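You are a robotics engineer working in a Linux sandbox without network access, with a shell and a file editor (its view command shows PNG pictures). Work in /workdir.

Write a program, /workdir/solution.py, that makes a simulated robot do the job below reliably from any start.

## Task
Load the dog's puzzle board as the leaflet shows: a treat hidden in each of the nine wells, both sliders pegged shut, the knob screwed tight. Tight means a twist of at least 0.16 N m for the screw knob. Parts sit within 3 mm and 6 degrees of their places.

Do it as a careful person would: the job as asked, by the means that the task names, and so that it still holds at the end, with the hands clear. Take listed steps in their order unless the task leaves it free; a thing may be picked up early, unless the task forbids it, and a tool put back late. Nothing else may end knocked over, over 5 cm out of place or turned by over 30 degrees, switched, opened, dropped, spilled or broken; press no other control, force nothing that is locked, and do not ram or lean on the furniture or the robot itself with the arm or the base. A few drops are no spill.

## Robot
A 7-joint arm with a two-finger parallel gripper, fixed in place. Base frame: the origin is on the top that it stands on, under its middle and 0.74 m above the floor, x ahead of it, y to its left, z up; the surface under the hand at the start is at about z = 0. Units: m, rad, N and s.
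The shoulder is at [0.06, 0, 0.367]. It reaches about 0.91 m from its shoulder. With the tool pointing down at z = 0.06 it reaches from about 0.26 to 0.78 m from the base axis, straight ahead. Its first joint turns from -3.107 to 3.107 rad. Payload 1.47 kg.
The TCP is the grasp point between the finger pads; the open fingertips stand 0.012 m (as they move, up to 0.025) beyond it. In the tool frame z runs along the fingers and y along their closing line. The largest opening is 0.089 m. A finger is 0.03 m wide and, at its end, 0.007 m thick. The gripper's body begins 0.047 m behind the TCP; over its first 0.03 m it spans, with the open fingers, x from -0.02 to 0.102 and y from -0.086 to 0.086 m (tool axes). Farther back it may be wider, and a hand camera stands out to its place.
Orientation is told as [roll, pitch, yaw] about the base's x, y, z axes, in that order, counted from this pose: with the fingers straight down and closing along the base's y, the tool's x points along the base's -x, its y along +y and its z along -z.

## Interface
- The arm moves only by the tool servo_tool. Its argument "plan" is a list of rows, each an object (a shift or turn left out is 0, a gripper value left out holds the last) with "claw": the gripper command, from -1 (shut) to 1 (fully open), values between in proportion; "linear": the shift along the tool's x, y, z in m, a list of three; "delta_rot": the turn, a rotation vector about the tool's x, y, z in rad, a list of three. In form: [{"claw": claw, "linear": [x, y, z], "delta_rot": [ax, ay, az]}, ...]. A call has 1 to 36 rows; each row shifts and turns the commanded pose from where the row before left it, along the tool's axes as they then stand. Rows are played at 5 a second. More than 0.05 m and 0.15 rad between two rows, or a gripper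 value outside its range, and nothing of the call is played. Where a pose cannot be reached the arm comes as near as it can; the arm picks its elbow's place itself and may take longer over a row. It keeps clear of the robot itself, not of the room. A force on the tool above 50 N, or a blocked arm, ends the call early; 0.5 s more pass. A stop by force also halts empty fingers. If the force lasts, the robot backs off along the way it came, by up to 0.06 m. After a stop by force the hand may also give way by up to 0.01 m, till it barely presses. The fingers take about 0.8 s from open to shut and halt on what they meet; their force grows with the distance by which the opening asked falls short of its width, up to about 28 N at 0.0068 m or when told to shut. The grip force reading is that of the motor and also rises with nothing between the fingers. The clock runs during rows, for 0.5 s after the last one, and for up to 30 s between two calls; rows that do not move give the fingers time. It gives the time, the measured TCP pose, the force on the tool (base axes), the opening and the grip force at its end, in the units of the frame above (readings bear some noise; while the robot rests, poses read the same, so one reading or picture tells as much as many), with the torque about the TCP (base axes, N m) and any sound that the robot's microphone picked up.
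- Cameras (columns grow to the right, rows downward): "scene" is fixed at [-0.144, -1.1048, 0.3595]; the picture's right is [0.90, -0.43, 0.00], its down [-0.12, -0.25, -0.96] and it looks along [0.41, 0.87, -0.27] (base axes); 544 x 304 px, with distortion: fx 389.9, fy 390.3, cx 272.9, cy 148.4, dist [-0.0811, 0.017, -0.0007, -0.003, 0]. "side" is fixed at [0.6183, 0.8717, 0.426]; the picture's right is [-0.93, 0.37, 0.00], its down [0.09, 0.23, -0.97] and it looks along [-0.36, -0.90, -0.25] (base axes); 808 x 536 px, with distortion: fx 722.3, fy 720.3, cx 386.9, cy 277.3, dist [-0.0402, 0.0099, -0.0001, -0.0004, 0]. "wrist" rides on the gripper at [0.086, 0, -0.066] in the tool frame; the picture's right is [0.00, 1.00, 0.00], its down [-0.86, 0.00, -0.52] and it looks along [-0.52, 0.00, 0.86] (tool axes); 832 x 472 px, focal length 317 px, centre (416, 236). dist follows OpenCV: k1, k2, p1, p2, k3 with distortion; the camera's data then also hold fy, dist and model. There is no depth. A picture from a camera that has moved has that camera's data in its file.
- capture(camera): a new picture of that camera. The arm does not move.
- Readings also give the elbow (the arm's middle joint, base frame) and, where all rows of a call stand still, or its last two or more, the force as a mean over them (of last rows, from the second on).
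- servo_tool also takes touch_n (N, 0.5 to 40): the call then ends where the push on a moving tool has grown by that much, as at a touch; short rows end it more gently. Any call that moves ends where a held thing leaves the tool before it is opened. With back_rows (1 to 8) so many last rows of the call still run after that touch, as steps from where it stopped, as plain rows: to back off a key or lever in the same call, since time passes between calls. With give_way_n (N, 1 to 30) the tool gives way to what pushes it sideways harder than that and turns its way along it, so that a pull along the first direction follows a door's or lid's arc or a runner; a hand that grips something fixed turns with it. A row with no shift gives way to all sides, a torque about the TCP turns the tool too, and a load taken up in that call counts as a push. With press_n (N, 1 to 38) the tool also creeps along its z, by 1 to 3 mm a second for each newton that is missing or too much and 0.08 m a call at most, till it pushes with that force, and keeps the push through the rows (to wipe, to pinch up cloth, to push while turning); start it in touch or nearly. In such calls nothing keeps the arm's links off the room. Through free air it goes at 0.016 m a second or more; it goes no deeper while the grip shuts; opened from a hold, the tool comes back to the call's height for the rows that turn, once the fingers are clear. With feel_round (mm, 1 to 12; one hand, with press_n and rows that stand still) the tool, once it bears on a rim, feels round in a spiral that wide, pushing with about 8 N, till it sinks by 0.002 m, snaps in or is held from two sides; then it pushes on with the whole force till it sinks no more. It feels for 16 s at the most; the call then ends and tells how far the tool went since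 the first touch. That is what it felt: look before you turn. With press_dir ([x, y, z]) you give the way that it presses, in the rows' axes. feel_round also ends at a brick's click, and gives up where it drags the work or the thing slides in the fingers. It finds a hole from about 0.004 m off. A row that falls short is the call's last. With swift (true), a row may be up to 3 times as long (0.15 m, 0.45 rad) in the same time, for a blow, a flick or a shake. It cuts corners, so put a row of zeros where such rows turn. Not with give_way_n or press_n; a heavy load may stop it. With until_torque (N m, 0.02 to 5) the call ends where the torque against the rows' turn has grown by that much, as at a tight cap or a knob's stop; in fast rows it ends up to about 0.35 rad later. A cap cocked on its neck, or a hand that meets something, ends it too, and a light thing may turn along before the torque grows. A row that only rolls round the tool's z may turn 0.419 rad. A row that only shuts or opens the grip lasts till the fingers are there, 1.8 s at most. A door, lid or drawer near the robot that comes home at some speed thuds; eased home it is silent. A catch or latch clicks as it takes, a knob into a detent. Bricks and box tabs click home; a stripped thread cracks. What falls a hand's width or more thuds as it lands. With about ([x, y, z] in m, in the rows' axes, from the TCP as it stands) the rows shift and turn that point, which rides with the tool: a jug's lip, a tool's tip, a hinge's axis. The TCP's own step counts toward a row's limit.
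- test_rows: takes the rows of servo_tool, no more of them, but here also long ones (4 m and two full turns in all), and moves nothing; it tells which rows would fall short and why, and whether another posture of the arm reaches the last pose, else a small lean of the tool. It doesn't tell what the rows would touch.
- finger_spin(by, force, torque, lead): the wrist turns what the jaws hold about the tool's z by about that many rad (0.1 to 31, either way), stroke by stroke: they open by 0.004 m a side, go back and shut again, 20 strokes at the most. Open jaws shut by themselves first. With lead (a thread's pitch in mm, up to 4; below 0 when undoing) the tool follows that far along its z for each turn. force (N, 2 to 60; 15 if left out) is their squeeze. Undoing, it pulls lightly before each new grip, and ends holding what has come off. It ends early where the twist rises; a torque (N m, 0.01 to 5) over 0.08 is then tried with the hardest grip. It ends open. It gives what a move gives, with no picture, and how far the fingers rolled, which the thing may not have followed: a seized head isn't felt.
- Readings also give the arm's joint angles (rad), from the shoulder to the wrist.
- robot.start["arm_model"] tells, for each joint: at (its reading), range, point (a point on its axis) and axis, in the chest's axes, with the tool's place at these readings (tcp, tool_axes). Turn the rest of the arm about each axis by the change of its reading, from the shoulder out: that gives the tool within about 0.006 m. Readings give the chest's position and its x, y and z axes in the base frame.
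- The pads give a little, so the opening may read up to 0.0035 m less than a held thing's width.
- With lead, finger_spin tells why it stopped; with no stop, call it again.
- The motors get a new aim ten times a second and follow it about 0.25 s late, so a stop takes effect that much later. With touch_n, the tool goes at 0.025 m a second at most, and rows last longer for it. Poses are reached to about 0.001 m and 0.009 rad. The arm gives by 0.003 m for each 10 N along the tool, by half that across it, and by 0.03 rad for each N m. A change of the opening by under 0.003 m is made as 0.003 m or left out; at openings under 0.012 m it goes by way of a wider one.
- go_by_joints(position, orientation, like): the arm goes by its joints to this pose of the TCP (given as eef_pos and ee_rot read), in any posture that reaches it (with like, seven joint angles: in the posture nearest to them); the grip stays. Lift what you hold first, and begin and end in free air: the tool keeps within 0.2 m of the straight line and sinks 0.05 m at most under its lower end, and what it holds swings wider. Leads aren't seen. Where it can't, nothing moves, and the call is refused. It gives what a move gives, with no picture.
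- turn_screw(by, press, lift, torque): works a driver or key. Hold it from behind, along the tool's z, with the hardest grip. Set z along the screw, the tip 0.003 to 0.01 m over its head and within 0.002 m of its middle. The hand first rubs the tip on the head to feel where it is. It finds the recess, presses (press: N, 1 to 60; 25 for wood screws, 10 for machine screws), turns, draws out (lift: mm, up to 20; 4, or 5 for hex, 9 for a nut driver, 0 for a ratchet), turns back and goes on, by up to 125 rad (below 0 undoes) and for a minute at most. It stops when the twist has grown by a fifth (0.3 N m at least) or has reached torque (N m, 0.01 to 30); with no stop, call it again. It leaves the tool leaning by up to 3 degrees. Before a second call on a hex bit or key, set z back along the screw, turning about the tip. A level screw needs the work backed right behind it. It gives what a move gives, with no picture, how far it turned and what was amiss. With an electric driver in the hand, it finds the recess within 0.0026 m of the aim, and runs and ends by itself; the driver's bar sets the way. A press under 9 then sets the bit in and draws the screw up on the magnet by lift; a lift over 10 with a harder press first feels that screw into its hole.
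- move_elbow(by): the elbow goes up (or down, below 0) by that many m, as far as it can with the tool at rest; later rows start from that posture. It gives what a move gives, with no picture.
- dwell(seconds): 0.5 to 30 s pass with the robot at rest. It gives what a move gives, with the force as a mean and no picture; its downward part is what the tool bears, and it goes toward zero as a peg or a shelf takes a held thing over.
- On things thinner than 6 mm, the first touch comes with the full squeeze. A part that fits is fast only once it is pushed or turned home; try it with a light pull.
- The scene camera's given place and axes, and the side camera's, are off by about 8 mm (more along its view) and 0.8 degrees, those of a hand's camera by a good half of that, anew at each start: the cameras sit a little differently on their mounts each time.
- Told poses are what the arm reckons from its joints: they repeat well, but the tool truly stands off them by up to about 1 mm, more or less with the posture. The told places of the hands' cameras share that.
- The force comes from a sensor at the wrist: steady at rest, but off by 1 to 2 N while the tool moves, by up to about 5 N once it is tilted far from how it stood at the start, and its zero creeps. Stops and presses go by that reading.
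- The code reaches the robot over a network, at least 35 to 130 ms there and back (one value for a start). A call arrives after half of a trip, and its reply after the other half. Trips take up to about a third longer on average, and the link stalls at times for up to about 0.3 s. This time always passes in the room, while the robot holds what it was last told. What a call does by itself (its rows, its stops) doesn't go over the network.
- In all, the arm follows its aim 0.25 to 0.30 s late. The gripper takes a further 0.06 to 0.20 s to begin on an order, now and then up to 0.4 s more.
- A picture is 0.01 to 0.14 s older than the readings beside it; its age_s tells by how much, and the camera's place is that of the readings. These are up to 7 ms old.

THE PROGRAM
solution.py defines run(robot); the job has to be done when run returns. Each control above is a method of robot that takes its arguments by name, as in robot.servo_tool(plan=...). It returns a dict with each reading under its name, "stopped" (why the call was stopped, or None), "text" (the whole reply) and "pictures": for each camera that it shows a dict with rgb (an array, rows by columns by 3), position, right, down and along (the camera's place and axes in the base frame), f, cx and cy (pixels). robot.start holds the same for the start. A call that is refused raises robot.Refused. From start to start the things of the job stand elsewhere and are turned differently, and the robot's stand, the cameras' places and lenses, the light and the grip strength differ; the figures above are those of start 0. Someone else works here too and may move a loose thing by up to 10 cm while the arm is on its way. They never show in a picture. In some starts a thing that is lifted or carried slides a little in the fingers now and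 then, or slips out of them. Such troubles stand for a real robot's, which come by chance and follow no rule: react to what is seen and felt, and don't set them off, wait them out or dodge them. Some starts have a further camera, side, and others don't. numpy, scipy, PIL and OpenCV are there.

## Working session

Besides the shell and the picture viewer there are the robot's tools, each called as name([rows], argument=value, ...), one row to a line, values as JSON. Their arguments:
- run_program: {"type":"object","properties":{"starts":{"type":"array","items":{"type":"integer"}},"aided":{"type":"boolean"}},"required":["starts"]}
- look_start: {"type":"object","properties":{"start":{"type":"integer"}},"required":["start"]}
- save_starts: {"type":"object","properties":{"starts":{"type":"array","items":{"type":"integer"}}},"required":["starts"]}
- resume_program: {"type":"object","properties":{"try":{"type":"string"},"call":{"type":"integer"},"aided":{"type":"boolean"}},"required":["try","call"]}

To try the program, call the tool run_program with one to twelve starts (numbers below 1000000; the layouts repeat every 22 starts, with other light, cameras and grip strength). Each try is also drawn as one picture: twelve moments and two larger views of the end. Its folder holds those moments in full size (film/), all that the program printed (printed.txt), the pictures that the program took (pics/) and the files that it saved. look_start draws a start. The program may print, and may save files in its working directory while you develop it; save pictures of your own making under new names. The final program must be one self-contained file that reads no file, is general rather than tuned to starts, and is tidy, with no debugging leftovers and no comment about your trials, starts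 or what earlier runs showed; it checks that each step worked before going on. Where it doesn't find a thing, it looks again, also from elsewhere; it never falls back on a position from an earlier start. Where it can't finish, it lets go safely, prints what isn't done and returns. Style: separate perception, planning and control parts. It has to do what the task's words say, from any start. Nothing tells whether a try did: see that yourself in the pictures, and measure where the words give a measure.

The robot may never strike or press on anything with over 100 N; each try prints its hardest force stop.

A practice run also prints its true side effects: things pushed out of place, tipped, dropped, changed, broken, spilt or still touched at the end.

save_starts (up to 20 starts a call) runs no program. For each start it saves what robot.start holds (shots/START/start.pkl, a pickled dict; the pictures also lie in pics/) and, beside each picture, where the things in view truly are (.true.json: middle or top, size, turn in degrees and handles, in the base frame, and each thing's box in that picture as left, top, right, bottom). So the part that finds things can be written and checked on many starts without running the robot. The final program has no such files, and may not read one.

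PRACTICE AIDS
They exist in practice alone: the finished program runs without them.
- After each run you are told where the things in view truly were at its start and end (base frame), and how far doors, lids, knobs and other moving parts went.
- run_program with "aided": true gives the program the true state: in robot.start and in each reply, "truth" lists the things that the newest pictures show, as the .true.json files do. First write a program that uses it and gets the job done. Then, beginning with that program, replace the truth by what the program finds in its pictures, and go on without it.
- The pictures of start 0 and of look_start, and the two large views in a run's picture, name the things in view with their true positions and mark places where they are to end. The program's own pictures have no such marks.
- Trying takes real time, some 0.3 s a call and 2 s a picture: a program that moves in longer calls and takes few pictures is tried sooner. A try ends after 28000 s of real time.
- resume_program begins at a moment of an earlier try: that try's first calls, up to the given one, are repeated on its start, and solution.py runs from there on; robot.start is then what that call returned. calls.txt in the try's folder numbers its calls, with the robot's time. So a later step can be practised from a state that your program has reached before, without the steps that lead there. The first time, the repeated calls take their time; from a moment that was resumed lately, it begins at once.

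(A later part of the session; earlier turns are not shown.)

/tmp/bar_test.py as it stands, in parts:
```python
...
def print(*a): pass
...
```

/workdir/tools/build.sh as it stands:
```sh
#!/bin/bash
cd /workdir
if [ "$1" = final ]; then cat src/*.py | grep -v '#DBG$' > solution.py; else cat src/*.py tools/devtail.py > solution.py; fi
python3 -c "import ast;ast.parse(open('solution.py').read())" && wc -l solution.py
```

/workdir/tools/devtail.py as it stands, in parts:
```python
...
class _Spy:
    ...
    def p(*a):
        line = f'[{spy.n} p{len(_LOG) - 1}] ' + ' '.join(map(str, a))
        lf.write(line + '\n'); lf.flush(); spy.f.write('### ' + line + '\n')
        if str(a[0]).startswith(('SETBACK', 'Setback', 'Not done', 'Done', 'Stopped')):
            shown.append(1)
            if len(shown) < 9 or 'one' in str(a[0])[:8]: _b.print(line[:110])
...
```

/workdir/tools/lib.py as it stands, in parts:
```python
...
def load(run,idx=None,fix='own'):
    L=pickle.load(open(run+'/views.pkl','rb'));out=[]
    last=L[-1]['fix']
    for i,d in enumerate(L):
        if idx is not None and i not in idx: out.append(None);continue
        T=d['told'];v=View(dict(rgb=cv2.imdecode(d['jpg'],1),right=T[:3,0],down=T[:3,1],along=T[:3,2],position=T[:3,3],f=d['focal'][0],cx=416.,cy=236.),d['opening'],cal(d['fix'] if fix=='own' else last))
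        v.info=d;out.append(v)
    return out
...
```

View /tmp/a.png

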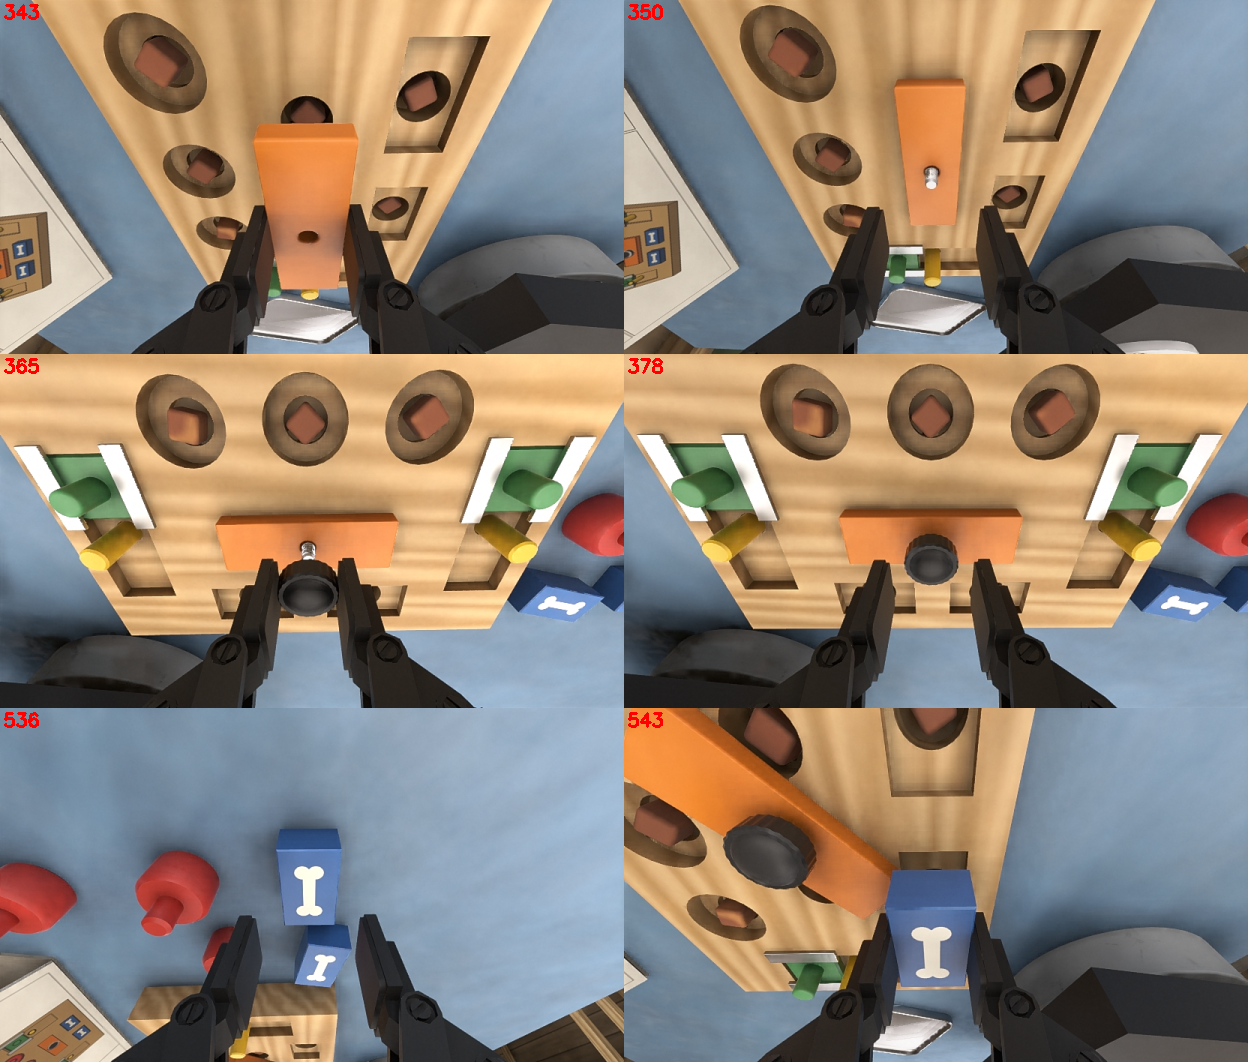

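```bash
cd /workdir && cp solution.py /tmp/solution_051.py && sed -n '335,482p' runs/051_start3010/calls.txt | awk '{printf "%s:%s%.1f ", $1, substr($4,1,1), $2-p; p=$2}'; echo
cat > /tmp/barstat.py <<'E'
import pickle,glob,sys,gc
for r in sorted(glob.glob('/workdir/runs/04[56]_start*')):
    L=pickle.load(open(r+'/views.pkl','rb'))
    out=[]
    for d in L:
        t=d['truth']
        if not t or not d['state'] or len(d['state']['filled'])<14: continue
        b=[x for x in t if 'bar' in x['name']]; p=[x for x in t if 'board' in x['name']]
        if b and p:
            k=[k for k in b[0] if 'turn' in k][0]
            out.append((d['state']['tight'], round((b[0][k]-p[0][k]+90)%180-90,1)))
    print(r[-9:], [a for t,a in out if not t][-1:], [a for t,a in out if t][-1:]); del L; gc.collect()
E
python3 /tmp/barstat.py
cat > dev.py <<'E'
def run_(robot): pass
def _run(robot):
    _b.print({k:robot.start[k] for k in ('clock','eef_pos','ee_rot','contact_force','wrist_torque','opening','stopped')})
    r=robot.capture(camera='wrist')
    _b.print([(t['name'],[v for k,v in t.items() if k!='box' and k!='name']) for t in r['truth'] if any(w in t['name'] for w in ('bar','knob','board'))])
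E
tools/build.sh
```

```text
335:c449.6 336:s1.5 337:s1.1 338:s2.2 339:g0.8 340:s0.7 341:s0.8 342:s0.8 343:s1.2 344:s6.6 345:s0.9 346:g2.4 347:s0.8 348:s0.7 349:s0.8 350:s1.2 351:s6.6 352:s1.6 353:g2.4 354:s0.7 355:s1.2 356:s6.6 357:s1.0 358:g2.4 359:s0.8 360:s1.7 361:s6.6 362:s1.2 363:g2.3 364:s0.8 365:s1.2 366:s6.6 367:s1.2 368:g2.3 369:s0.8 370:s0.8 371:s0.8 372:s1.1 373:s6.6 374:s1.2 375:g2.3 376:s0.8 377:s1.2 378:s6.6 379:s1.6 380:g2.3 381:s0.8 382:s0.8 383:s0.8 384:s1.7 385:s6.6 386:s1.6 387:g2.3 388:s0.8 389:s1.7 390:s6.6 391:s1.0 392:g2.4 393:s0.7 394:s1.2 395:s6.6 396:s1.2 397:g2.3 398:s0.8 399:s0.8 400:s0.8 401:s1.7 402:s6.6 403:s1.2 404:g2.3 405:s0.8 406:s0.8 407:s0.8 408:s1.1 409:s6.6 410:s1.2 411:g2.5 412:s0.8 413:s1.2 414:s6.6 415:s1.2 416:g2.3 417:s0.8 418:s1.2 419:s6.6 420:s1.2 421:g2.3 422:s0.8 423:s0.8 424:s1.4 425:s6.5 426:s1.2 427:g2.4 428:s0.7 429:s1.2 430:s6.6 431:s1.2 432:g2.4 433:s0.7 434:s1.2 435:s6.6 436:s1.6 437:g2.4 438:s0.7 439:s0.8 440:s0.8 441:s1.7 442:s6.6 443:s1.2 444:g2.3 445:s0.8 446:s1.2 447:s6.6 448:s1.2 449:g2.3 450:s0.8 451:s0.9 452:s0.8 453:s1.1 454:s6.6 455:s1.2 456:g2.4 457:s0.9 458:s0.8 459:s1.7 460:s6.6 461:s1.4 462:g2.4 463:s0.8 464:s1.7 465:s6.6 466:s1.2 467:g2.3 468:s0.8 469:s1.4 470:s6.9 471:s1.6 472:g2.1 473:s0.8 474:s0.8 475:s0.7 476:s1.2 477:s1.4 478:s0.9 479:s1.4 480:t0.4 481:s3.4 482:g1.1 
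start2011 [] []
start2013 [] []
start2018 [] []
start2031 [] []
start2032 [] []
start2033 [] []
start2034 [] []
start2035 [] []
start2036 [] []
start2037 [] []
start2038 [] []
start2039 [] []
start2040 [] []
start2041 [] []
start2042 [] []
start2043 [] []
start2044 [] []
start2045 [] []
start2046 [] []
start2047 [] []
start2048 [] []
start2049 [] []
start2050 [] []
start2051 [] []
2723 solution.py
```

resume_program(try="051_start3010", call=464, aided=true)

```text
start 3010: the program ran to its end; ended at 731 s after 1 calls; force stops 0; side effects: dp knob is still touched; picture: runs/052_start3010/film.png
truly, at the start (base frame, m): puzzle board middle [0.307, -0.168, 0.031], turned -78.0 degrees; liver treat middle [0.21, 0.231, 0.012], turned -114.0 degrees; liver treat middle [0.2, 0.186, 0.012], turned -97.0 degrees; liver treat middle [0.19, 0.141, 0.012], turned -103.0 degrees; liver treat middle [0.255, 0.221, 0.012], turned -109.0 degrees; liver treat middle [0.245, 0.176, 0.012], turned -92.0 degrees; liver treat middle [0.235, 0.131, 0.012], turned -98.0 degrees; liver treat middle [0.3, 0.211, 0.012], turned -104.0 degrees; liver treat middle [0.29, 0.166, 0.012], turned -110.0 degrees; liver treat middle [0.28, 0.121, 0.012], turned -93.0 degrees; cover cup middle [0.344, -0.398, 0.024], turned 3.0 degrees; cover cup middle [0.48, -0.441, 0.024], turned 2.0 degrees; cover cup middle [0.376, -0.469, 0.024], turned -35.0 degrees; bone block middle [0.268, -0.408, 0.013], turned -92.0 degrees; bone block middle [0.293, -0.491, 0.013], turned -80.0 degrees; slider lid middle [0.097, -0.276, 0.016], turned -59.0 degrees
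truly, at the end (base frame, m): puzzle board middle [0.307, -0.168, 0.031], turned -78.0 degrees; liver treat middle [0.309, -0.038, 0.016], turned 176.0 degrees; liver treat middle [0.387, -0.217, 0.029], turned -124.0 degrees; liver treat middle [0.371, -0.154, 0.029], turned -124.0 degrees; liver treat middle [0.363, -0.284, 0.016], turned 101.0 degrees; liver treat middle [0.357, -0.091, 0.029], turned 178.0 degrees; liver treat middle [0.25, -0.226, 0.018], turned -137.0 degrees; liver treat middle [0.295, -0.133, 0.026], turned 147.0 degrees; liver treat middle [0.31, -0.204, 0.026], turned 147.0 degrees; liver treat middle [0.231, -0.138, 0.018], turned -123.0 degrees; cover cup middle [0.344, -0.398, 0.024], turned 3.0 degrees; cover cup middle [0.48, -0.441, 0.024], turned 2.0 degrees; cover cup middle [0.376, -0.469, 0.024], turned -35.0 degrees; bone block middle [0.268, -0.408, 0.013], turned -92.0 degrees; bone block middle [0.293, -0.491, 0.013], turned -80.0 degrees; slider lid middle [0.365, -0.284, 0.043], turned 12.0 degrees
{'clock': 730.7, 'eef_pos': [0.3034, -0.1689, 0.0804], 'ee_rot': [-0.002, 0.002, -2.927], 'contact_force': [-0.5, 3.0, -0.1], 'wrist_torque': [-0.01, -0.05, 0.0], 'opening': 0.0296, 'stopped': None}
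[('puzzle board', [[0.307, -0.168, 0.031], [0.32, 0.21, 0.062], -78.0, 0, [0.0, 0.062]])]
real 1 cpu 0
```

```bash
cd /workdir; ls runs/052_start3010/pics runs/052_start3010/film; python3 - <<'E'
import cv2,glob,numpy as np
f=sorted(glob.glob('/workdir/runs/052_start3010/pics/*wrist.png'))[-1]
cv2.imwrite('/tmp/a.png',cv2.imread(f))
E
python3 - <<'E'
import pickle
L=pickle.load(open('/workdir/runs/046_start2050/views.pkl','rb'))
for d in L[-12:]:
    print(d['call'], d['state']['tight'], [(x['name'],x.get('turn_deg', [v for k,v in x.items() if 'turn' in k])) for x in (d['truth'] or []) if 'bar' in x['name'] or 'board' in x['name']])
print(L[-1]['truth'][0] if L[-1]['truth'] else None)
E
```

```text
runs/052_start3010/film:
00_0s.png
01_40s.png
02_64s.png
03_98s.png
04_139s.png
05_174s.png
06_246s.png
07_307s.png
08_423s.png
09_581s.png
10_646s.png
11_731s.png

runs/052_start3010/pics:
518_wrist.json
518_wrist.png
552 True [('puzzle board', [])]
560 True [('puzzle board', [])]
563 True [('puzzle board', [])]
571 True [('puzzle board', [])]
576 True [('puzzle board', [])]
580 True [('puzzle board', [])]
587 True [('puzzle board', [])]
594 True [('puzzle board', [])]
598 True [('puzzle board', [])]
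605 True [('puzzle board', [])]
612 True [('puzzle board', [])]
615 True [('puzzle board', [])]
{'name': 'puzzle board', 'centre': [0.272, -0.067, 0.031], 'size': [0.32, 0.21, 0.062], 'yaw': -101.0, 'tilt': 0, 'foot_top_z': [0.0, 0.062]}
```

View /tmp/a.png

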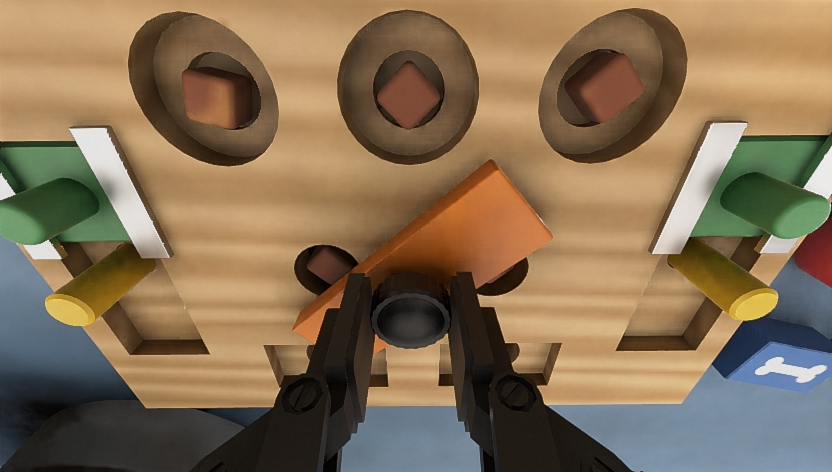

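```bash
cd /workdir && python3 - <<'E'
import cv2,glob,numpy as np
fs=['runs/051_start3010/film/06_470s.png','runs/052_start3010/film/09_581s.png','runs/052_start3010/film/10_646s.png','runs/052_start3010/film/11_731s.png']
ims=[cv2.imread(f) for f in fs]; print(ims[0].shape)
h,w=ims[0].shape[:2]
ims=[cv2.resize(i[int(h*.33):int(h*.66),int(w*.42):int(w*.65)],None,fx=4,fy=4,interpolation=cv2.INTER_CUBIC) for i in ims]
cv2.imwrite('/tmp/a.png',np.vstack([np.hstack(ims[:2]),np.hstack(ims[2:])]))
E
```

```text
(400, 640, 3)
```

View /tmp/a.png

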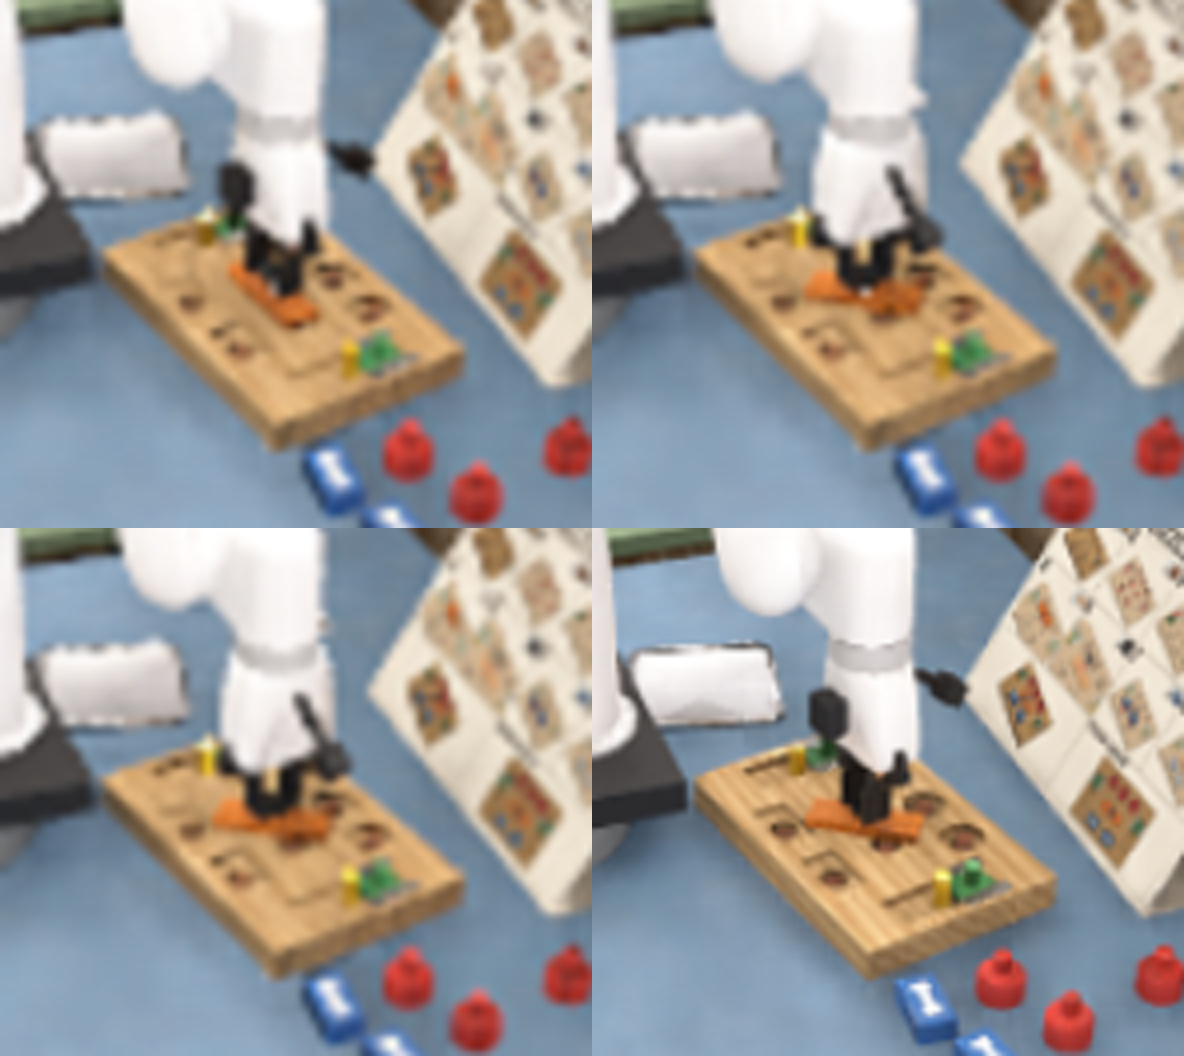

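```bash
cd /workdir && grep -n "^class Joints" -A75 src/g_plan.py | sed -n 1,95p; grep -n "def wander" -B12 -A8 src/g_plan.py
```

```text
239:class Joints:
240-    """The arm's joints, from the robot's own model of them. A posture is a set of their angles."""
241-
242-    def __init__(self, start):
243-        model, chest = start["arm_model"], np.array(start["chest position"])
244-        self.at, self.limits = np.array(model["at"]), np.array(model["range"]).T
245-        self.points, self.axes = model["point"] + chest, unit(np.array(model["axis"]))
246-        self.tool = shift(*(model["tcp"] + chest))
247-        self.tool[:3, :3] = Rotation.from_matrix(np.transpose(model["tool_axes"])).as_matrix()
248-
249-    def forward(self, posture):
250-        """The tool's pose, and for each joint a point on its axis and that axis."""
251-        turns = Rotation.from_rotvec(self.axes * (posture - self.at)[:, None]).as_matrix()
252-        frames = np.tile(np.eye(4), (len(turns), 1, 1))
253-        frames[:, :3, :3], frames[:, :3, 3] = turns, self.points - np.einsum("jab,jb->ja", turns, self.points)
254-        frames = np.array(list(itertools.accumulate(frames, np.matmul)))
255-        points, axes = (np.einsum("jab,jb->ja", frames[:, :3, :3], local) for local in (self.points, self.axes))
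256-        return frames[-1] @ self.tool, points + frames[:, :3, 3], axes
257-
258-    def miss(self, posture, goal):
259-        """The shift and turn that the tool lacks to a pose, and the Jacobian."""
260-        pose, points, axes = self.forward(posture)
261-        lack = np.r_[(goal - pose)[:3, 3], cv2.Rodrigues(goal[:3, :3] @ pose[:3, :3].T)[0][:, 0]]
262-        return lack, np.vstack([np.cross(axes, pose[:3, 3] - points).T, axes.T])
263-
264-    def track(self, posture, poses):
265-        """The postures in which the servo gets to these poses: it moves the joints as little as it can."""
266-        for pose in poses:
267-            for _ in range(20):
268-                lack, jac = self.miss(posture, pose)
269-                step = jac.T @ np.linalg.solve(jac @ jac.T + 1e-5 * np.eye(6), lack)
270-                posture = posture + step * min(1, 0.06 / (np.abs(step).max() + 1e-9))
271-                if norm(step) < 0.01:
272-                    break
273-            yield posture
274-
275-    def swing(self, posture, side):
276-        """Postures, step by step, in which the elbow swings to one side while the tool stays put."""
277-        place, way = self.forward(posture)[0], side * np.eye(len(posture))[2]
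278-        for _ in range(30):
279-            idle = np.linalg.svd(self.miss(posture, place)[1])[2][-1]
280-            way = idle * np.sign(idle @ way)
281-            posture = next(self.track(posture + 0.15 * way, [place]))
282-            yield posture
283-
284-    def wander(self, first, last):
285-        """How far the fingers stray while the joints go evenly between two postures with the same tool pose."""
286-        lack = self.miss((first + last) / 2, self.forward(first)[0])[0]
287-        return norm(lack[:3]) + 0.08 * norm(lack[3:])
288-
289-    def easiest(self, pose):
290-        """The posture for a tool pose that has the elbow up and the wrist unwound."""
291-        rough = np.array([polar(pose[:3, 3])[1], -0.3, 0.0, 2.2, 0.0, 1.0, -swivel(pose)])
292-        return list(self.track(rough, [pose] * 3))[-1]
293-
294-    def between(self, first, last):
295-        """The tool's poses while the joints go evenly from one posture to another."""
296-        return [self.forward(posture)[0] for posture in np.linspace(first, last, 16)]
297-
298-    def awkwardness(self, posture, obstacles):
299-        """0 with the elbow up; it grows toward the joints' limits, the robot's body, obstacles and a flipped wrist."""
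300-        _, points, axes = self.forward(posture)
301-        links = np.vstack([points[1:3].mean(0), points[2:4], points[4] - np.outer((0, 0.11, 0.23, 0.34), axes[4])])
302-        free = min((o.distance(links).min() for o in obstacles if may_meet(o, links)), default=1.0) - LINK_RADIUS
303-        room = np.r_[np.minimum(posture - self.limits[0], self.limits[1] - posture) / JOINT_MARGINS, free / 0.04]
304-        crossed = max(0, posture[2] - 0.3) * np.clip((posture[3] - 2.75) / 0.2, 0, 1)
305-        flipped = np.clip(max(abs(posture[4]) - 1.6, min(abs(posture[4]) - 1.0, -posture[5] - 0.2)) / 0.6, 0, 1)
306-        cramped = (np.maximum(0, 1 - room) ** 2).sum()
307-        return (posture[2] - ELBOW_SWING) ** 2 + 6 * cramped + 40 * crossed ** 2 + 9 * flipped ** 2
308-
309-    def best_swing(self, posture, ahead, obstacles):
310-        """The postures through which to swing the elbow so that it stands easiest here and at the poses ahead."""
311-        def worst(start):
312-            return max(self.awkwardness(p, obstacles) for p in [start, *self.track(start, ahead)])
313-
314-        best, least = [], worst(posture) - 0.05
272-                    break
273-            yield posture
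274-
275-    def swing(self, posture, side):
276-        """Postures, step by step, in which the elbow swings to one side while the tool stays put."""
277-        place, way = self.forward(posture)[0], side * np.eye(len(posture))[2]
278-        for _ in range(30):
279-            idle = np.linalg.svd(self.miss(posture, place)[1])[2][-1]
280-            way = idle * np.sign(idle @ way)
281-            posture = next(self.track(posture + 0.15 * way, [place]))
282-            yield posture
283-
284:    def wander(self, first, last):
285-        """How far the fingers stray while the joints go evenly between two postures with the same tool pose."""
286-        lack = self.miss((first + last) / 2, self.forward(first)[0])[0]
287-        return norm(lack[:3]) + 0.08 * norm(lack[3:])
288-
289-    def easiest(self, pose):
290-        """The posture for a tool pose that has the elbow up and the wrist unwound."""
291-        rough = np.array([polar(pose[:3, 3])[1], -0.3, 0.0, 2.2, 0.0, 1.0, -swivel(pose)])
292-        return list(self.track(rough, [pose] * 3))[-1]
```

```bash
cd /workdir && sed -n 44,86p src/e_parts.py; sed -n 185,235p src/e_parts.py; grep -n "def seated" -A52 src/f_scene.py; grep -n "def obstacles" -A22 src/f_scene.py
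```

```text
    rim = np.zeros(len(points), bool)
    if kind.bore:
        circle = apply(pose, ring(kind.bore, kind.height if pose[2, 2] > 0 else 0.0, 48))
        along = view.project(np.roll(circle, -1, 0)) - view.project(np.roll(circle, 1, 0))
        inward = unit(np.c_[along[:, 1], -along[:, 0]])
        inward *= np.sign(((view.project(circle).mean(0) - view.project(circle)) * inward).sum(1))[:, None]
        points, normals, rim = np.vstack([points, circle]), np.vstack([normals, inward]), np.r_[rim, np.ones(48, bool)]
    pixels = view.project(points)
    seen = view.inside(pixels, reach + 2) & ~view.lookup(hidden, pixels) & ~view.lookup(hidden, pixels + 2 * normals)
    points, pixels, normals, rim = points[seen], pixels[seen], normals[seen], rim[seen]
    offsets = np.arange(-reach - 2.5, reach + 2.6, 0.5)
    colours = np.stack([view.profiles(view.smooth[..., c], pixels, normals, offsets) for c in range(3)])
    step = np.linalg.norm(colours[..., 2:-6] - colours[..., 6:-2], axis=0)
    member = view.profiles(colour_of(view, kind).astype(np.float32), pixels, normals, offsets)
    leaves = (member[:, :-8] - member[:, 8:] > 0.3) | rim[:, None]
    offset, strength = peak(step, offsets[4:-4], np.where(leaves, 1.0, 0.3 if reach <= 2 else 0.0))
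    good = strength > 10
    return Edges(view, apply(inverse(pose), points[good]), (pixels + normals * offset[:, None])[good], normals[good],
                 int(seen.sum()))


def fit_part(sights, kind, pose, frame, spread, reaches):
    """A part's pose moved onto its edges, and the share of its visible outline that agrees.

    sights are (view, hidden pixels) pairs; spread tells how far the part may shift along and turn about frame's axes.
    """
    local, total = inverse(frame) @ pose, np.zeros(6)
    for reach in reaches:
        found = [part_edges(view, kind, frame @ motion(total) @ local, reach, hidden) for view, hidden in sights]
        count = sum(len(edges.points) for edges in found)
        if count < 8:
            return pose, 0.0
        noise = max(1, reach / 2) * max(1, np.sqrt(count / 40))
        total = robust_fit(lambda x: np.concatenate([e.residuals(frame @ motion(x) @ local) for e in found]) / noise,
                           total, max(0.6, reach / 3) / noise, spread, 3)
    pose = frame @ motion(total) @ local
    return pose, sum(edges.support(pose, 1.3) for edges in found) / sum(edges.sought for edges in found)


def fit_resting(view, kind, pose, hidden):
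    return fit_part([(view, hidden)], kind, pose, shift(*pose[:3, 3]), (0.02, 0.02, 1e-6, 1e-6, 1e-6, 0.3), (6, 3, 2))


    def within(radius, low, high):
        return view.silhouette([apply(board @ shift(seat.x, seat.y), lathe((radius, low), (radius, high)))])

    top = seat.floor + TREAT.height
    well = within(WELL_RADIUS, seat.rim, max(seat.rim, top)) & within(WELL_RADIUS, seat.floor, top)
    treat = colour_of(view, TREAT) & ~hidden
    inside, outside = (treat & well).sum(), (treat & within(0.026, seat.rim, seat.rim + 0.016) & ~grown(well, 2)).sum()
    face = within(TREAT.widths[0] / 2, top, top).sum()
    print('   well', round(inside / max(face, 1), 2), round(outside / max(face, 1), 2))  #DBG
    return inside > 0.5 * face > 0 and outside < 0.12 * inside


def seated_colour(view, board, seat):
    """The pixels that may show a seat's part. The knob mirrors the bar under it, so there darkness is enough."""
    mask = colour_of(view, seat.kind)
    around = view.silhouette([apply(board @ seat.home(), lathe((0.035, -BAR.height), (0.035, 0.0)))]) & ~view.fingers
    if seat.kind is not KNOB or not around.any():
        return mask
    return mask | grown(grown((view.val < 0.48 * np.percentile(view.val[around], 75)) & ~view.fingers, -1), 1)


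def find_in_seat(view, board, seat, hidden):
    """The pose of a part that is down in its seat, a slider anywhere along its channel; None if none is seen there."""
    sunk = min(seat.rim, BOARD_TOP) - seat.floor
    hulls = [np.c_[hull[:, :2], np.maximum(hull[:, 2], min(sunk, hull[:, 2].max()))] for hull in seat.kind.hulls]
    shown, spread = replace(seat.kind, hulls=hulls), (0.003, 0.003, 1e-6, 1e-6, 1e-6, 0.1)
    view.masks[shown] = seated_colour(view, board, seat)
    starts = [board @ seat.home() @ shift(y=y) for y in np.linspace(0, seat.slide, 1 + int(abs(seat.slide) / 0.004))]
    fits = [fit_part([(view, hidden)], shown, start, start, spread, (6, 3, 2)) for start in starts]
    fits = [(pose, agreement, *coverage(view, shown, pose, hidden)) for pose, agreement in fits]
    pose, agreement, in_sight, coloured = max(fits, key=lambda fit: fit[1] + fit[3])
    print('   seat', seat.name, np.round([agreement, in_sight, coloured, np.degrees(yaw_of(inverse(starts[0]) @ pose))], 2), (inverse(starts[0]) @ pose)[:2, 3] * 1e3)  #DBG
    return pose if in_sight > 0.4 and coloured > 0.7 and agreement > max(0.5, 1.45 - coloured) else None


# =============================================================================
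# Perception: parts that lie anyhow
# =============================================================================

def patches(view, kind, hidden, floor_at):
    """The patches of a kind's colour that are of about a part's size, each with about where that part would be."""
    mask = grown(grown(colour_of(view, kind) & ~hidden, -2), 2)
    count, labels, stats, middles = cv2.connectedComponentsWithStats(mask.astype(np.uint8))
    for label in range(1, count):
        place = view.on_plane(middles[label], floor_at(middles[label], kind) + 0.01)
        area = view.stencil(kind.at(shift(*place)))[0].sum()
        if 0.25 * area < stats[label, cv2.CC_STAT_AREA] < 3.5 * area and norm(place - view.eye) < 0.7:
            yield labels == label, place


def triangulate(views, masks):
81:    def seated(self, view, board, seat):
82-        """The pose of the part that this view shows in a seat, or None."""
83-        if board is None:
84-            return None
85-        if seat.kind is TREAT:
86-            return board @ seat.home() if holds_treat(view, board, seat, view.fingers) else None
87-        above = [s for s in self.filled if s.floor + s.kind.height > seat.floor + 0.013 and s.kind is not seat.kind]
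88-        hulls = [hull for s in above for hull in s.kind.at(board @ s.home())]
89-        hulls += [rail.at(board).corners() for rail in RAILS if seat.slide]
90-        return find_in_seat(view, board, seat, view.fingers | view.silhouette(hulls, 2) & ~colour_of(view, seat.kind))
91-
92-    def shows_filled(self, view, board, seat):
93-        """Whether this view shows a seat's part right in its place."""
94-        pose = self.seated(view, board, seat)
95-        if pose is None:
96-            return False
97-        error = inverse(board @ seat.home()) @ pose
98-        return norm(error[:2, 3]) < 0.0026 and (not seat.keyed or abs(yaw_of(error)) < 0.09)
99-
100-    def shows_entered(self, view, board, seat):
101-        """The same, but a slider may be anywhere in its channel and the knob anywhere on its post."""
102-        if seat.slide:
103-            return self.seated(view, board, seat) is not None
104-        heights = (0.007, 0.0105, 0.0035, 0.0) if seat.kind is KNOB else (0.0,)
105-        return any(self.shows_filled(view, board, replace(seat, floor=seat.floor + height)) for height in heights)
106-
107-    def seat_at(self, kind, pose):
108-        """The seat, so far taken for empty, that a part at this pose sits in, or None."""
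109-        for seat in (seat for seat in SEATS if seat.kind is kind and seat not in self.filled):
110-            error = inverse(self.board @ seat.home()) @ pose
111-            above = THREAD_LENGTH * (kind is KNOB)
112-            turned = seat.keyed and abs(wrap(yaw_of(error), kind.period)) > 0.09
113-            if norm(error[:2, 3]) < 0.0026 and error[2, 3] < above + 0.002 and tilt_of(error) < 0.06 and not turned:
114-                return seat
115-        return None
116-
117-    def floor_finder(self, view):
118-        """A function that tells the height of what is under a part at a pixel: the board, the tray or the table."""
119-        table = is_table(view)
120-
121-        def floor_at(pixel, kind):
122-            if BOARD_SLAB.at(self.board).distance(view.on_plane(pixel, BOARD_TOP + 0.005)) < 0.006:
123-                return BOARD_TOP
124-            around = view.project(view.on_plane(pixel, 0.01) + ring(0.022, 0.0))
125-            return TRAY_FLOOR if kind is TREAT and view.lookup(table, around).mean() < 0.5 else 0.0
126-
127-        return floor_at
128-
129-    def explained(self, view, kind, things):
130-        """The pixels that the fixtures, the filled wells, the seated parts of a kind and these things account for."""
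131-        hulls = [hull for thing in things for hull in thing.kind.at(thing.pose)]
132-        hulls += [apply(self.board @ seat.home(), lathe((WELL_RADIUS, 0), (WELL_RADIUS, TREAT.height)))
133-                  for seat in self.filled if seat.kind is TREAT]
31:    def obstacles(self, but=None, carved=False):
32-        found = self.ground(carved) + ROBOT_BODY
33-        found += [] if self.leaflet is None else [LEAFLET_BODY.at(self.leaflet)]
34-        found += [] if self.wall is None else [self.wall]
35-        return found + [body.at(t.pose) for t in self.loose if t is not but for body in t.kind.bodies]
36-
37-    def map_room(self, views):
38-        self.overviews = views
39-        self.leaflet = find_leaflet(views, self.board)
40-        self.table, border = find_table(views)
41-        self.wall = find_wall(self.table, border, self.board)
42-
43-    def table_points(self, spacing, inset):
44-        """A grid of points on the table, so far inside its edges."""
45-        grid = cuboid(np.arange(*WORK_AREA[0], spacing), np.arange(*WORK_AREA[1], spacing), (0.0,))
46-        return grid[polygon_distance(grid[:, :2], self.table) < -inset]
47-
48-    def bare_points(self, room):
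49-        """Points of the table with that much bare top round them."""
50-        points = self.table_points(0.03, room)
51-        discs = points[:, None] + np.vstack([ring(room, 0, 16), ring(room / 2, 0, 8)])
52-        bare = np.zeros(discs.shape[:2], bool)
53-        for view in self.overviews:
```

```bash
cd /workdir && sed -n 1,215p src/g_plan.py | sed -n '1,20p;62,215p'
```

```text
# =============================================================================
# Planning: reach, clearance, viewpoints and routes
# =============================================================================

MAX_SWIVEL = 2.5
OVER_PARTS = 0.056  # above this, a way is clear even of parts that weren't seen or have been moved
LINK_RADIUS = 0.06
STROKE_STEPS = 6  # of HEADINGS, in one stroke on the knob


def hand_pose(position, heading, lean=0.0, roll=0.0):
    """The tool pointing down with its camera toward heading; a lean above zero swings the fingers that way."""
    return shift(*position) @ turn(z=heading) @ turn(x=np.pi + roll) @ turn(y=lean)


def hand_angles(poses):
    """The heading, lean and roll of hand_pose."""
    return (np.arctan2(poses[..., 0, 1], -poses[..., 1, 1]), np.arctan2(poses[..., 2, 0], -poses[..., 2, 2]),
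def wrist_bend(poses):
    """The angle of the sixth joint. Near zero, the arm has to swing its elbow far to turn the hand a little."""
    flange, wrist, elbow = arm_chain(poses)
    outward = unit((flange - SHOULDER) * (1, 1, 0))
    forearm, hand = (np.arctan2((way * outward).sum(1), -way[:, 2]) for way in (wrist - elbow, poses[:, :3, 2]))
    return forearm - 0.2225 - hand


def hand_balls(opening):
    """The hand as balls (x, y, z, radius) in the tool frame; the fingers' corners are bare points."""
    inner, tip = opening / 2, tip_reach(opening)
    balls = [(0.09, 0, -0.074, 0.025), (0.06, 0, -0.105, 0.014), (-0.043, 0, -0.105, 0.029),
             (0, 0, -0.068, 0.025), (0, 0, -0.15, 0.047), (0, 0, -0.2, 0.05)]
    for s in (-1, 1):
        for x in np.linspace(-0.015, 0.015, 5):
            balls += [(x, s * (inner + y), tip - z, 0)
                      for y, z in ((0, 0), (0.007, 0), (0.0105, 0.014), (0.0105, 0.026))]
        balls += [(x, s * (inner + 0.011), tip - 0.044, 0.013) for x in (-0.008, 0.008)]
        balls += [(0, s * (inner + 0.028), tip - 0.074, 0.018), (0, s * 0.035, -0.068, 0.025),
                  (0, s * 0.022, -0.105, 0.04)]
    return np.array(balls, float)


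def may_meet(obstacle, links):
    """Whether the arm's links, given as points, have to mind an obstacle. The arm keeps off the robot by itself."""
    own = any(obstacle is body for body in ROBOT_BODY)
    return not own and obstacle.top > min(0.15, links[..., 2].min() - LINK_RADIUS - 0.04)


def clearances(poses, balls, obstacles):
    """For each obstacle and tool pose, the gap to the nearest part of the hand, its load or the forearm."""
    flange, wrist, elbow = arm_chain(poses)
    links = np.stack([flange, wrist] + [wrist + (elbow - wrist) * s for s in (0.2, 0.4, 0.6, 0.8, 1)], axis=1)
    hand = balls[:, :3] @ poses[:, :3, :3].transpose(0, 2, 1) + poses[:, None, :3, 3]
    gaps = []
    for obstacle in obstacles:
        nearest = (obstacle.distance(hand) - balls[:, 3]).min(1)
        if may_meet(obstacle, links):
            nearest = np.minimum(nearest, obstacle.distance(links).min(1) - LINK_RADIUS)
        gaps.append(nearest)
    return np.array(gaps)


def near(obstacles, poses):
    """Leaves out the low obstacles that are far from all these tool poses; a leaning hand brings the wrist low."""
    within = 0.2 if poses[:, 2, 2].max() < -0.75 else 0.45
    return [o for o in obstacles if o.top > 0.09 or o.distance(poses[:, :3, 3]).min() < within]


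def pose_cost(poses, balls, obstacles, least_gap):
    """How awkward each tool pose is; infinite where it is out of reach or too near to something."""
    gaps = clearances(poses, balls, near(obstacles, poses))
    strain = reach_strain(poses)
    turned = np.abs(swivel(poses))
    sideways = np.abs((np.cross(unit((poses[:, :3, 3] - SHOULDER) * (1, 1, 0)), poses[:, :3, 2]))[:, 2])
    cost = 3 * np.exp(-np.maximum(gaps, 0) / 0.004).max(0) + 2 * strain + 0.15 * turned ** 2 + 6 * sideways ** 2
    cost += 15 * np.clip(0.2 - wrist_bend(poses), 0, 0.3)
    return np.where((gaps.min(0) > least_gap) & (strain < 1) & (turned < MAX_SWIVEL), cost, np.inf)


def viewpoints(target, distance, balls, obstacles, wish):
    """Tool poses whose camera is aimed at the target, the best first. wish adds a cost to each pose."""
    poses, costs = [], []
    for heading, lean in itertools.product(HEADINGS, (-0.3, -0.15, 0.0, 0.2, 0.4, 0.55)):
        pose = hand_pose((0, 0, 0), heading, lean)
        pose = shift(*(target - apply(pose @ CAMERA_MOUNT, (0, 0, distance)))) @ pose
        poses.append(pose)
        costs.append(1.0 * (0.3 - lean) ** 2 + wish(pose))
    costs = costs + pose_cost(np.array(poses), balls, obstacles, 0.02)
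    return [poses[i] for i in np.argsort(costs) if np.isfinite(costs[i])]


def close_looks(place, first_swivel):
    """Aims, distances and swivels for seeing a place from several sides. The last ones serve at full stretch."""
    radius, azimuth = polar(place)
    looks = list(itertools.product([place], (0.19, 0.26), (first_swivel, 0.0, -first_swivel)))
    return looks + [(from_polar(radius - short, azimuth + aside / radius, place[2]), 0.21, 0.0)
                    for short in (0.03, 0.1) for aside in (0.07, -0.07)]


def even_shares(rows):
    return np.linspace(0, 1, max(1, int(np.ceil(rows))) + 1)[1:]


def gentle_shares(rows):
    """The share of a way that is done after each row, with half steps at the start and the stop."""
    shares = even_shares(rows)
    return shares if rows < 0.4 else np.r_[shares - shares[0] / 2, 1.0]


def straight(start, goal, step=0.04, spin=0.12, shares=gentle_shares):
    """Poses along a straight line, one for each row."""
    way, change = goal[:3, 3] - start[:3, 3], rotvec(inverse(start) @ goal)
    return [shift(*(way * s)) @ start @ turn(*(change * s)) for s in shares(max(norm(way) / step, norm(change) / spin))]


def sweep(start, goal, bow, timing, upright):
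    """Poses from start to goal. bow 0 is a straight line, 1 an arc about the robot, more a wider one.

    timing is the stretch of the way in which the hand turns; upright has it point straight down in the middle of that.
    """
    (r0, a0), (r1, a1) = polar(start[:3, 3]), polar(goal[:3, 3])
    first, last = (np.r_[swivel(p), hand_angles(p)[1:]] for p in (start, goal))

    def at(s):
        line = start[:3, 3] + (goal[:3, 3] - start[:3, 3]) * s
        arc = from_polar(r0 + (r1 - r0) * s + 0.3 * max(bow - 1, 0) * s * (1 - s), a0 + (a1 - a0) * s, line[2])
        position = arc if bow else line
        share = np.interp(s, timing, (0, 1))
        turned, lean, roll = first + (last - first) * share
        kept = np.interp(share, (0, 0.3, 0.7, 1), (1, 0, 0, 1)) if upright else 1
        return hand_pose(position, polar(position)[1] + turned, lean * kept, roll * kept)

    fine = np.linspace(0, 1, 21)
    probes = [at(s) for s in fine]
    steps = [inverse(a) @ b for a, b in zip(probes, probes[1:])]
    effort = np.r_[0, np.cumsum([max(norm(d[:3, 3]) / 0.042, norm(rotvec(d)) / 0.13, 1e-6) for d in steps])]
    return [at(s) for s in np.interp(gentle_shares(effort[-1]) * effort[-1], effort, fine)]


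def routes(start, goal, balls, obstacles):
    """Clear ways between two tool poses as lists of row poses; roomy ones first, and of those the low and short."""
    ends = np.array([start, goal])
    room = clearances(ends, balls, obstacles).min(1) - 0.0015
    easy = max(0.3, reach_strain(ends).max() + 0.1)
    low, high = sorted(ends[:, 2, 3])
    heights = [low, high] + [high + more for more in (0.02, 0.04, 0.07, 0.11, 0.17, 0.25) if high + more < 0.46]
    hang = max(end[2, 3] - (apply(end, balls[:, :3])[:, 2] - balls[:, 3]).min() for end in ends)
    heights.sort(key=lambda height: height - hang < OVER_PARTS)
    swivels_leaning = np.ptp(swivel(ends)) > 1.0 and np.abs(hand_angles(ends)[1]).max() > 0.42
    manners = list(itertools.product((True, False)[not swivels_leaning:], (0, 1, 2), ((0, 1), (0, 0.4), (0.6, 1))))

    def clear(poses, strain, margin):
        poses = np.array(poses)
        poses = np.concatenate([poses, (poses[1:] + poses[:-1]) / 2])
        gaps = clearances(poses, balls, obstacles).min(1)
        return reach_strain(poses).max() <= strain and (gaps > np.minimum(margin, room)).all()

    def lifted(pose, height, limits):
        rise = max(0, height - pose[2, 3])
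        tops = (raised(pose, rise), pose @ shift(z=rise / pose[2, 2]))
        return next((top for top in tops if clear([pose] + straight(pose, top, 0.02), *limits)), None)

    for limits, height in itertools.product(((easy, 0.014), (1.0, 0.014), (1.0, 0.005)), heights):
        a, b = (lifted(end, height, limits) for end in ends)
        if a is None or b is None:
            continue
        for upright, bow, timing in manners:
            way = (straight(start, a) if height > start[2, 3] else []) + sweep(a, b, bow, timing, upright)
            way += straight(b, goal) if height > goal[2, 3] else []
            if clear([start] + way, *limits):
                yield way
```

```bash
cd /workdir && grep -n "Planning: grips" -A135 src/g_plan.py; sed -n 14,30p src/f_scene.py
```

```text
347:# Planning: grips
348-# =============================================================================
349-
350-LEANS = (0.0, -0.15, 0.15, -0.3, 0.3, -0.45, 0.45, -0.55, 0.6)
351-LEAN_LIMITS = (-0.53, 1.05)
352-JAW_PLAY = 0.014
353-HOVER = 0.045
354-DIP = 0.003  # how deep a treat is set into a snug well before the jaws open
355-DIP_LEAN, DIP_PLAY = 0.4, 0.004  # the hand's lean for that, and how far the jaws open
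356-
357-
358-@dataclass(eq=False)
359-class Grip:
360-    """How to take a thing: the tool's pose on it, its width there, and the way back from there."""
361-    thing: Thing
362-    pose: np.ndarray
363-    width: float
364-    back: np.ndarray
365-    cost: float
366-
367-    def tool(self, off=0.0):
368-        return shift(*(self.back * off)) @ self.thing.pose @ self.pose
369-
370-    def has_room(self, obstacles):
371-        way = np.array([self.tool(off) for off in np.linspace(0, HOVER, 4)])
372-        return clearances(way, hand_balls(self.width + JAW_PLAY), obstacles).min() > 0
373-
374-    def fits_round(self):
375-        """Whether the open fingers get to the grip without meeting another portion of the thing itself."""
376-        opening = self.width + JAW_PLAY
377-        faces = cuboid((-0.015, 0, 0.015), (-opening / 2, opening / 2), tip_reach(opening) - np.arange(0, 0.07, 0.004))
378-        points = np.vstack([apply(self.tool(off), faces) for off in np.linspace(0, HOVER, 8)])
379-        return min(body.at(self.thing.pose).distance(points).min() for body in self.thing.kind.bodies) > 0.001
380-
381-
382-def grip_pose(kind, lean):
383-    """The tool's pose in the frame of a part that it holds, with the camera toward x; None if too little is held."""
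384-    tips = max(kind.tips, kind.lowest_tip + 0.015 * abs(np.sin(lean)))
385-    middle = (tips + kind.height) / 2
386-    if kind.height - tips < 0.005:
387-        return None
388-    return hand_pose((0, 0, middle), 0, lean) @ shift(z=(middle - tips) / np.cos(lean))
389-
390-
391-def dipping_pose(lean):
392-    """The same for a treat held by the low corners of leaning fingers, which fit into the recess round a snug well."""
393-    return hand_pose((0, 0, 0.0095), 0, lean) @ shift(x=np.copysign(0.0063, lean))
394-
395-
396-def dips_in(seat, grip, width):
397-    """Whether the fingers, in this grip, can set a treat down in its snug well and open there."""
398-    outer = (width + DIP_PLAY) / 2 + 0.007
399-    backs = cuboid(np.linspace(-0.015, 0.015, 16), (outer,), tip_reach(width) - np.arange(7) * 0.002)
400-    return seat.snug and CarvedBoard(np.eye(4)).distance(apply(seat.entry(seat.rim - DIP) @ grip, backs)).min() > 0
401-
402-
403-def grip_headings(kind):
404-    """For each width of a part, the indices into HEADINGS that close on it, with how far askew they are."""
405-    if len(kind.widths) == 1:
406-        return [(kind.widths[0], [(step, 0) for step in range(24)])]
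407-    askew = (0, -1, 1) if kind is TREAT else (0,)
408-    return [(width, [((step + a) % 24, a) for step in (first, first + 12) for a in askew])
409-            for first, width in zip((0, 6), kind.widths) if width]
410-
411-
412-def squared(kind, grip):
413-    """A grip as it is once the closing jaws have turned the part square to them."""
414-    return grip if len(kind.widths) == 1 else turn(z=-wrap(np.arctan2(grip[1, 1], grip[0, 1]), np.pi / 2)) @ grip
415-
416-
417-def load_balls(kind, held):
418-    """A held part as points in the tool's frame."""
419-    points = []
420-    for body in kind.bodies:
421-        xs, ys = (np.linspace(-h, h, int(h / 0.005) + 2) for h in (body.half_x, body.half_y))
422-        grid = cuboid(xs, ys, (body.bottom, body.top))
423-        if body.corner:
424-            grid[:, :2] *= np.minimum(1, body.corner / (np.linalg.norm(grid[:, :2], axis=1, keepdims=True) + 1e-9))
425-        points.append(apply(held, grid))
426-    return np.pad(np.vstack(points), ((0, 0), (0, 1)))
427-
428-
429-def release_height(seat, board, grip, width):
430-    """How low a part can be brought before the fingers would touch the board."""
431-    tool = board @ seat.entry(seat.floor) @ grip
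432-    lifts = np.arange(0, 0.045, 0.0005)
433-    gaps = clearances(np.array([raised(tool, z) for z in lifts]), hand_balls(width + 0.008),
434-                      [body.at(board) for body in [BOARD_SLAB] + RAILS]).min(0)
435-    return seat.floor + lifts[np.argmax(gaps > 0.0014)]
436-
437-
438-def taking_costs(poses, width, obstacles):
439-    """For both ways back, straight up and along the tool: each tool pose's cost of gripping there, and that way."""
440-    balls = hand_balls(width + JAW_PLAY)
441-    there = pose_cost(poses, balls, obstacles, 0.001)
442-    backs = np.stack([np.tile(UP, (len(poses), 1)), -poses[:, :3, 2]])
443-    if not np.isfinite(there).any():
444-        return np.stack([there, there]), backs
445-    upward = pose_cost(raised(poses, HOVER), balls, obstacles, 0.004)
446-    axial = pose_cost(poses @ shift(z=-HOVER), balls, obstacles, 0.004)
447-    return np.stack([np.maximum(there, upward), np.maximum(there, axial) + 0.5]), backs
448-
449-
450-def giving_costs(seat, board, grip, width, obstacles):
451-    """The cost of bringing a part into its seat, for each of HEADINGS as the part's turn there."""
452-    grips = np.array([turn(z=heading) @ grip for heading in HEADINGS])
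453-    balls, z = hand_balls(width + 0.008), seat.floor
454-    if dips_in(seat, grip, width):
455-        z, obstacles = seat.rim - DIP, [o for o in obstacles if o.top > BOARD_TOP]
456-    elif seat.kind is TREAT:
457-        z = RAIL_TOP + 0.002 - apply(grip, balls[:, :3])[:, 2].min()
458-    places = [shift(seat.x, seat.y + dy, z) for dy in {0.0, seat.slide}]
459-    costs = np.max([pose_cost(raised(board @ place @ grips, up), balls, obstacles, least_gap)
460-                    for place in places for up, least_gap in ((0, 0.001), (HOVER, 0.004))], axis=0)
461-    if seat.kind is KNOB:
462-        return np.max([np.roll(costs, step) for step in range(STROKE_STEPS + 1)], axis=0)
463-    return costs + (3 * grips[:, 1, 1] ** 2 if seat.slide else 0)
464-
465-
466-def grips_for(thing, seat, board, obstacles):
467-    """The grips that bring a thing to its seat without a new one, the best first.
468-
469-    The knob is taken along its axis. A treat for a snug well is best held so that it can be set into that;
470-    any other drops farther from a leaning hand, so that leans little if the seat allows.
471-    """
472-    kind, found, within_reach = thing.kind, [], False
473-    choices = [(dipping_pose(lean), -1.2) for lean in (-DIP_LEAN, DIP_LEAN) if seat.snug]
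474-    choices += [(grip_pose(kind, lean), abs(lean)) for lean in (LEANS[:1] if kind is KNOB else LEANS)]
475-    for tips, price in choices:
476-        if kind is TREAT and price > 0.3 and within_reach:
477-            break
478-        for width, headings in grip_headings(kind) if tips is not None else ():
479-            grip = tips @ shift(z=-tip_reach(width))
480-            poses = np.array([turn(z=HEADINGS[step]) @ grip for step, _ in headings])
481-            costs, ways = taking_costs(thing.pose @ poses, width, obstacles)
482-            taking, backs = costs.min(0), ways[costs.argmin(0), range(len(poses))]

    def parts(self, kind):
        return [thing for thing in self.loose if thing.kind is kind]

    def forget(self, thing):
        self.loose.remove(thing)
        self.last_seen[thing.kind] = thing.pose[:3, 3]

    def ground(self, carved=False):
        """What a part may lie on: the table, the board and the parts in their seats."""
        if self.board is None:
            return [TABLE]
        board = [CarvedBoard(self.board) if carved and body is BOARD_SLAB else body.at(self.board)
                 for body in BOARD_BODY]
        seated = [body.at(self.board @ seat.home()) for seat in self.filled for body in seat.kind.bodies]
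        return [TABLE] + board + seated
```

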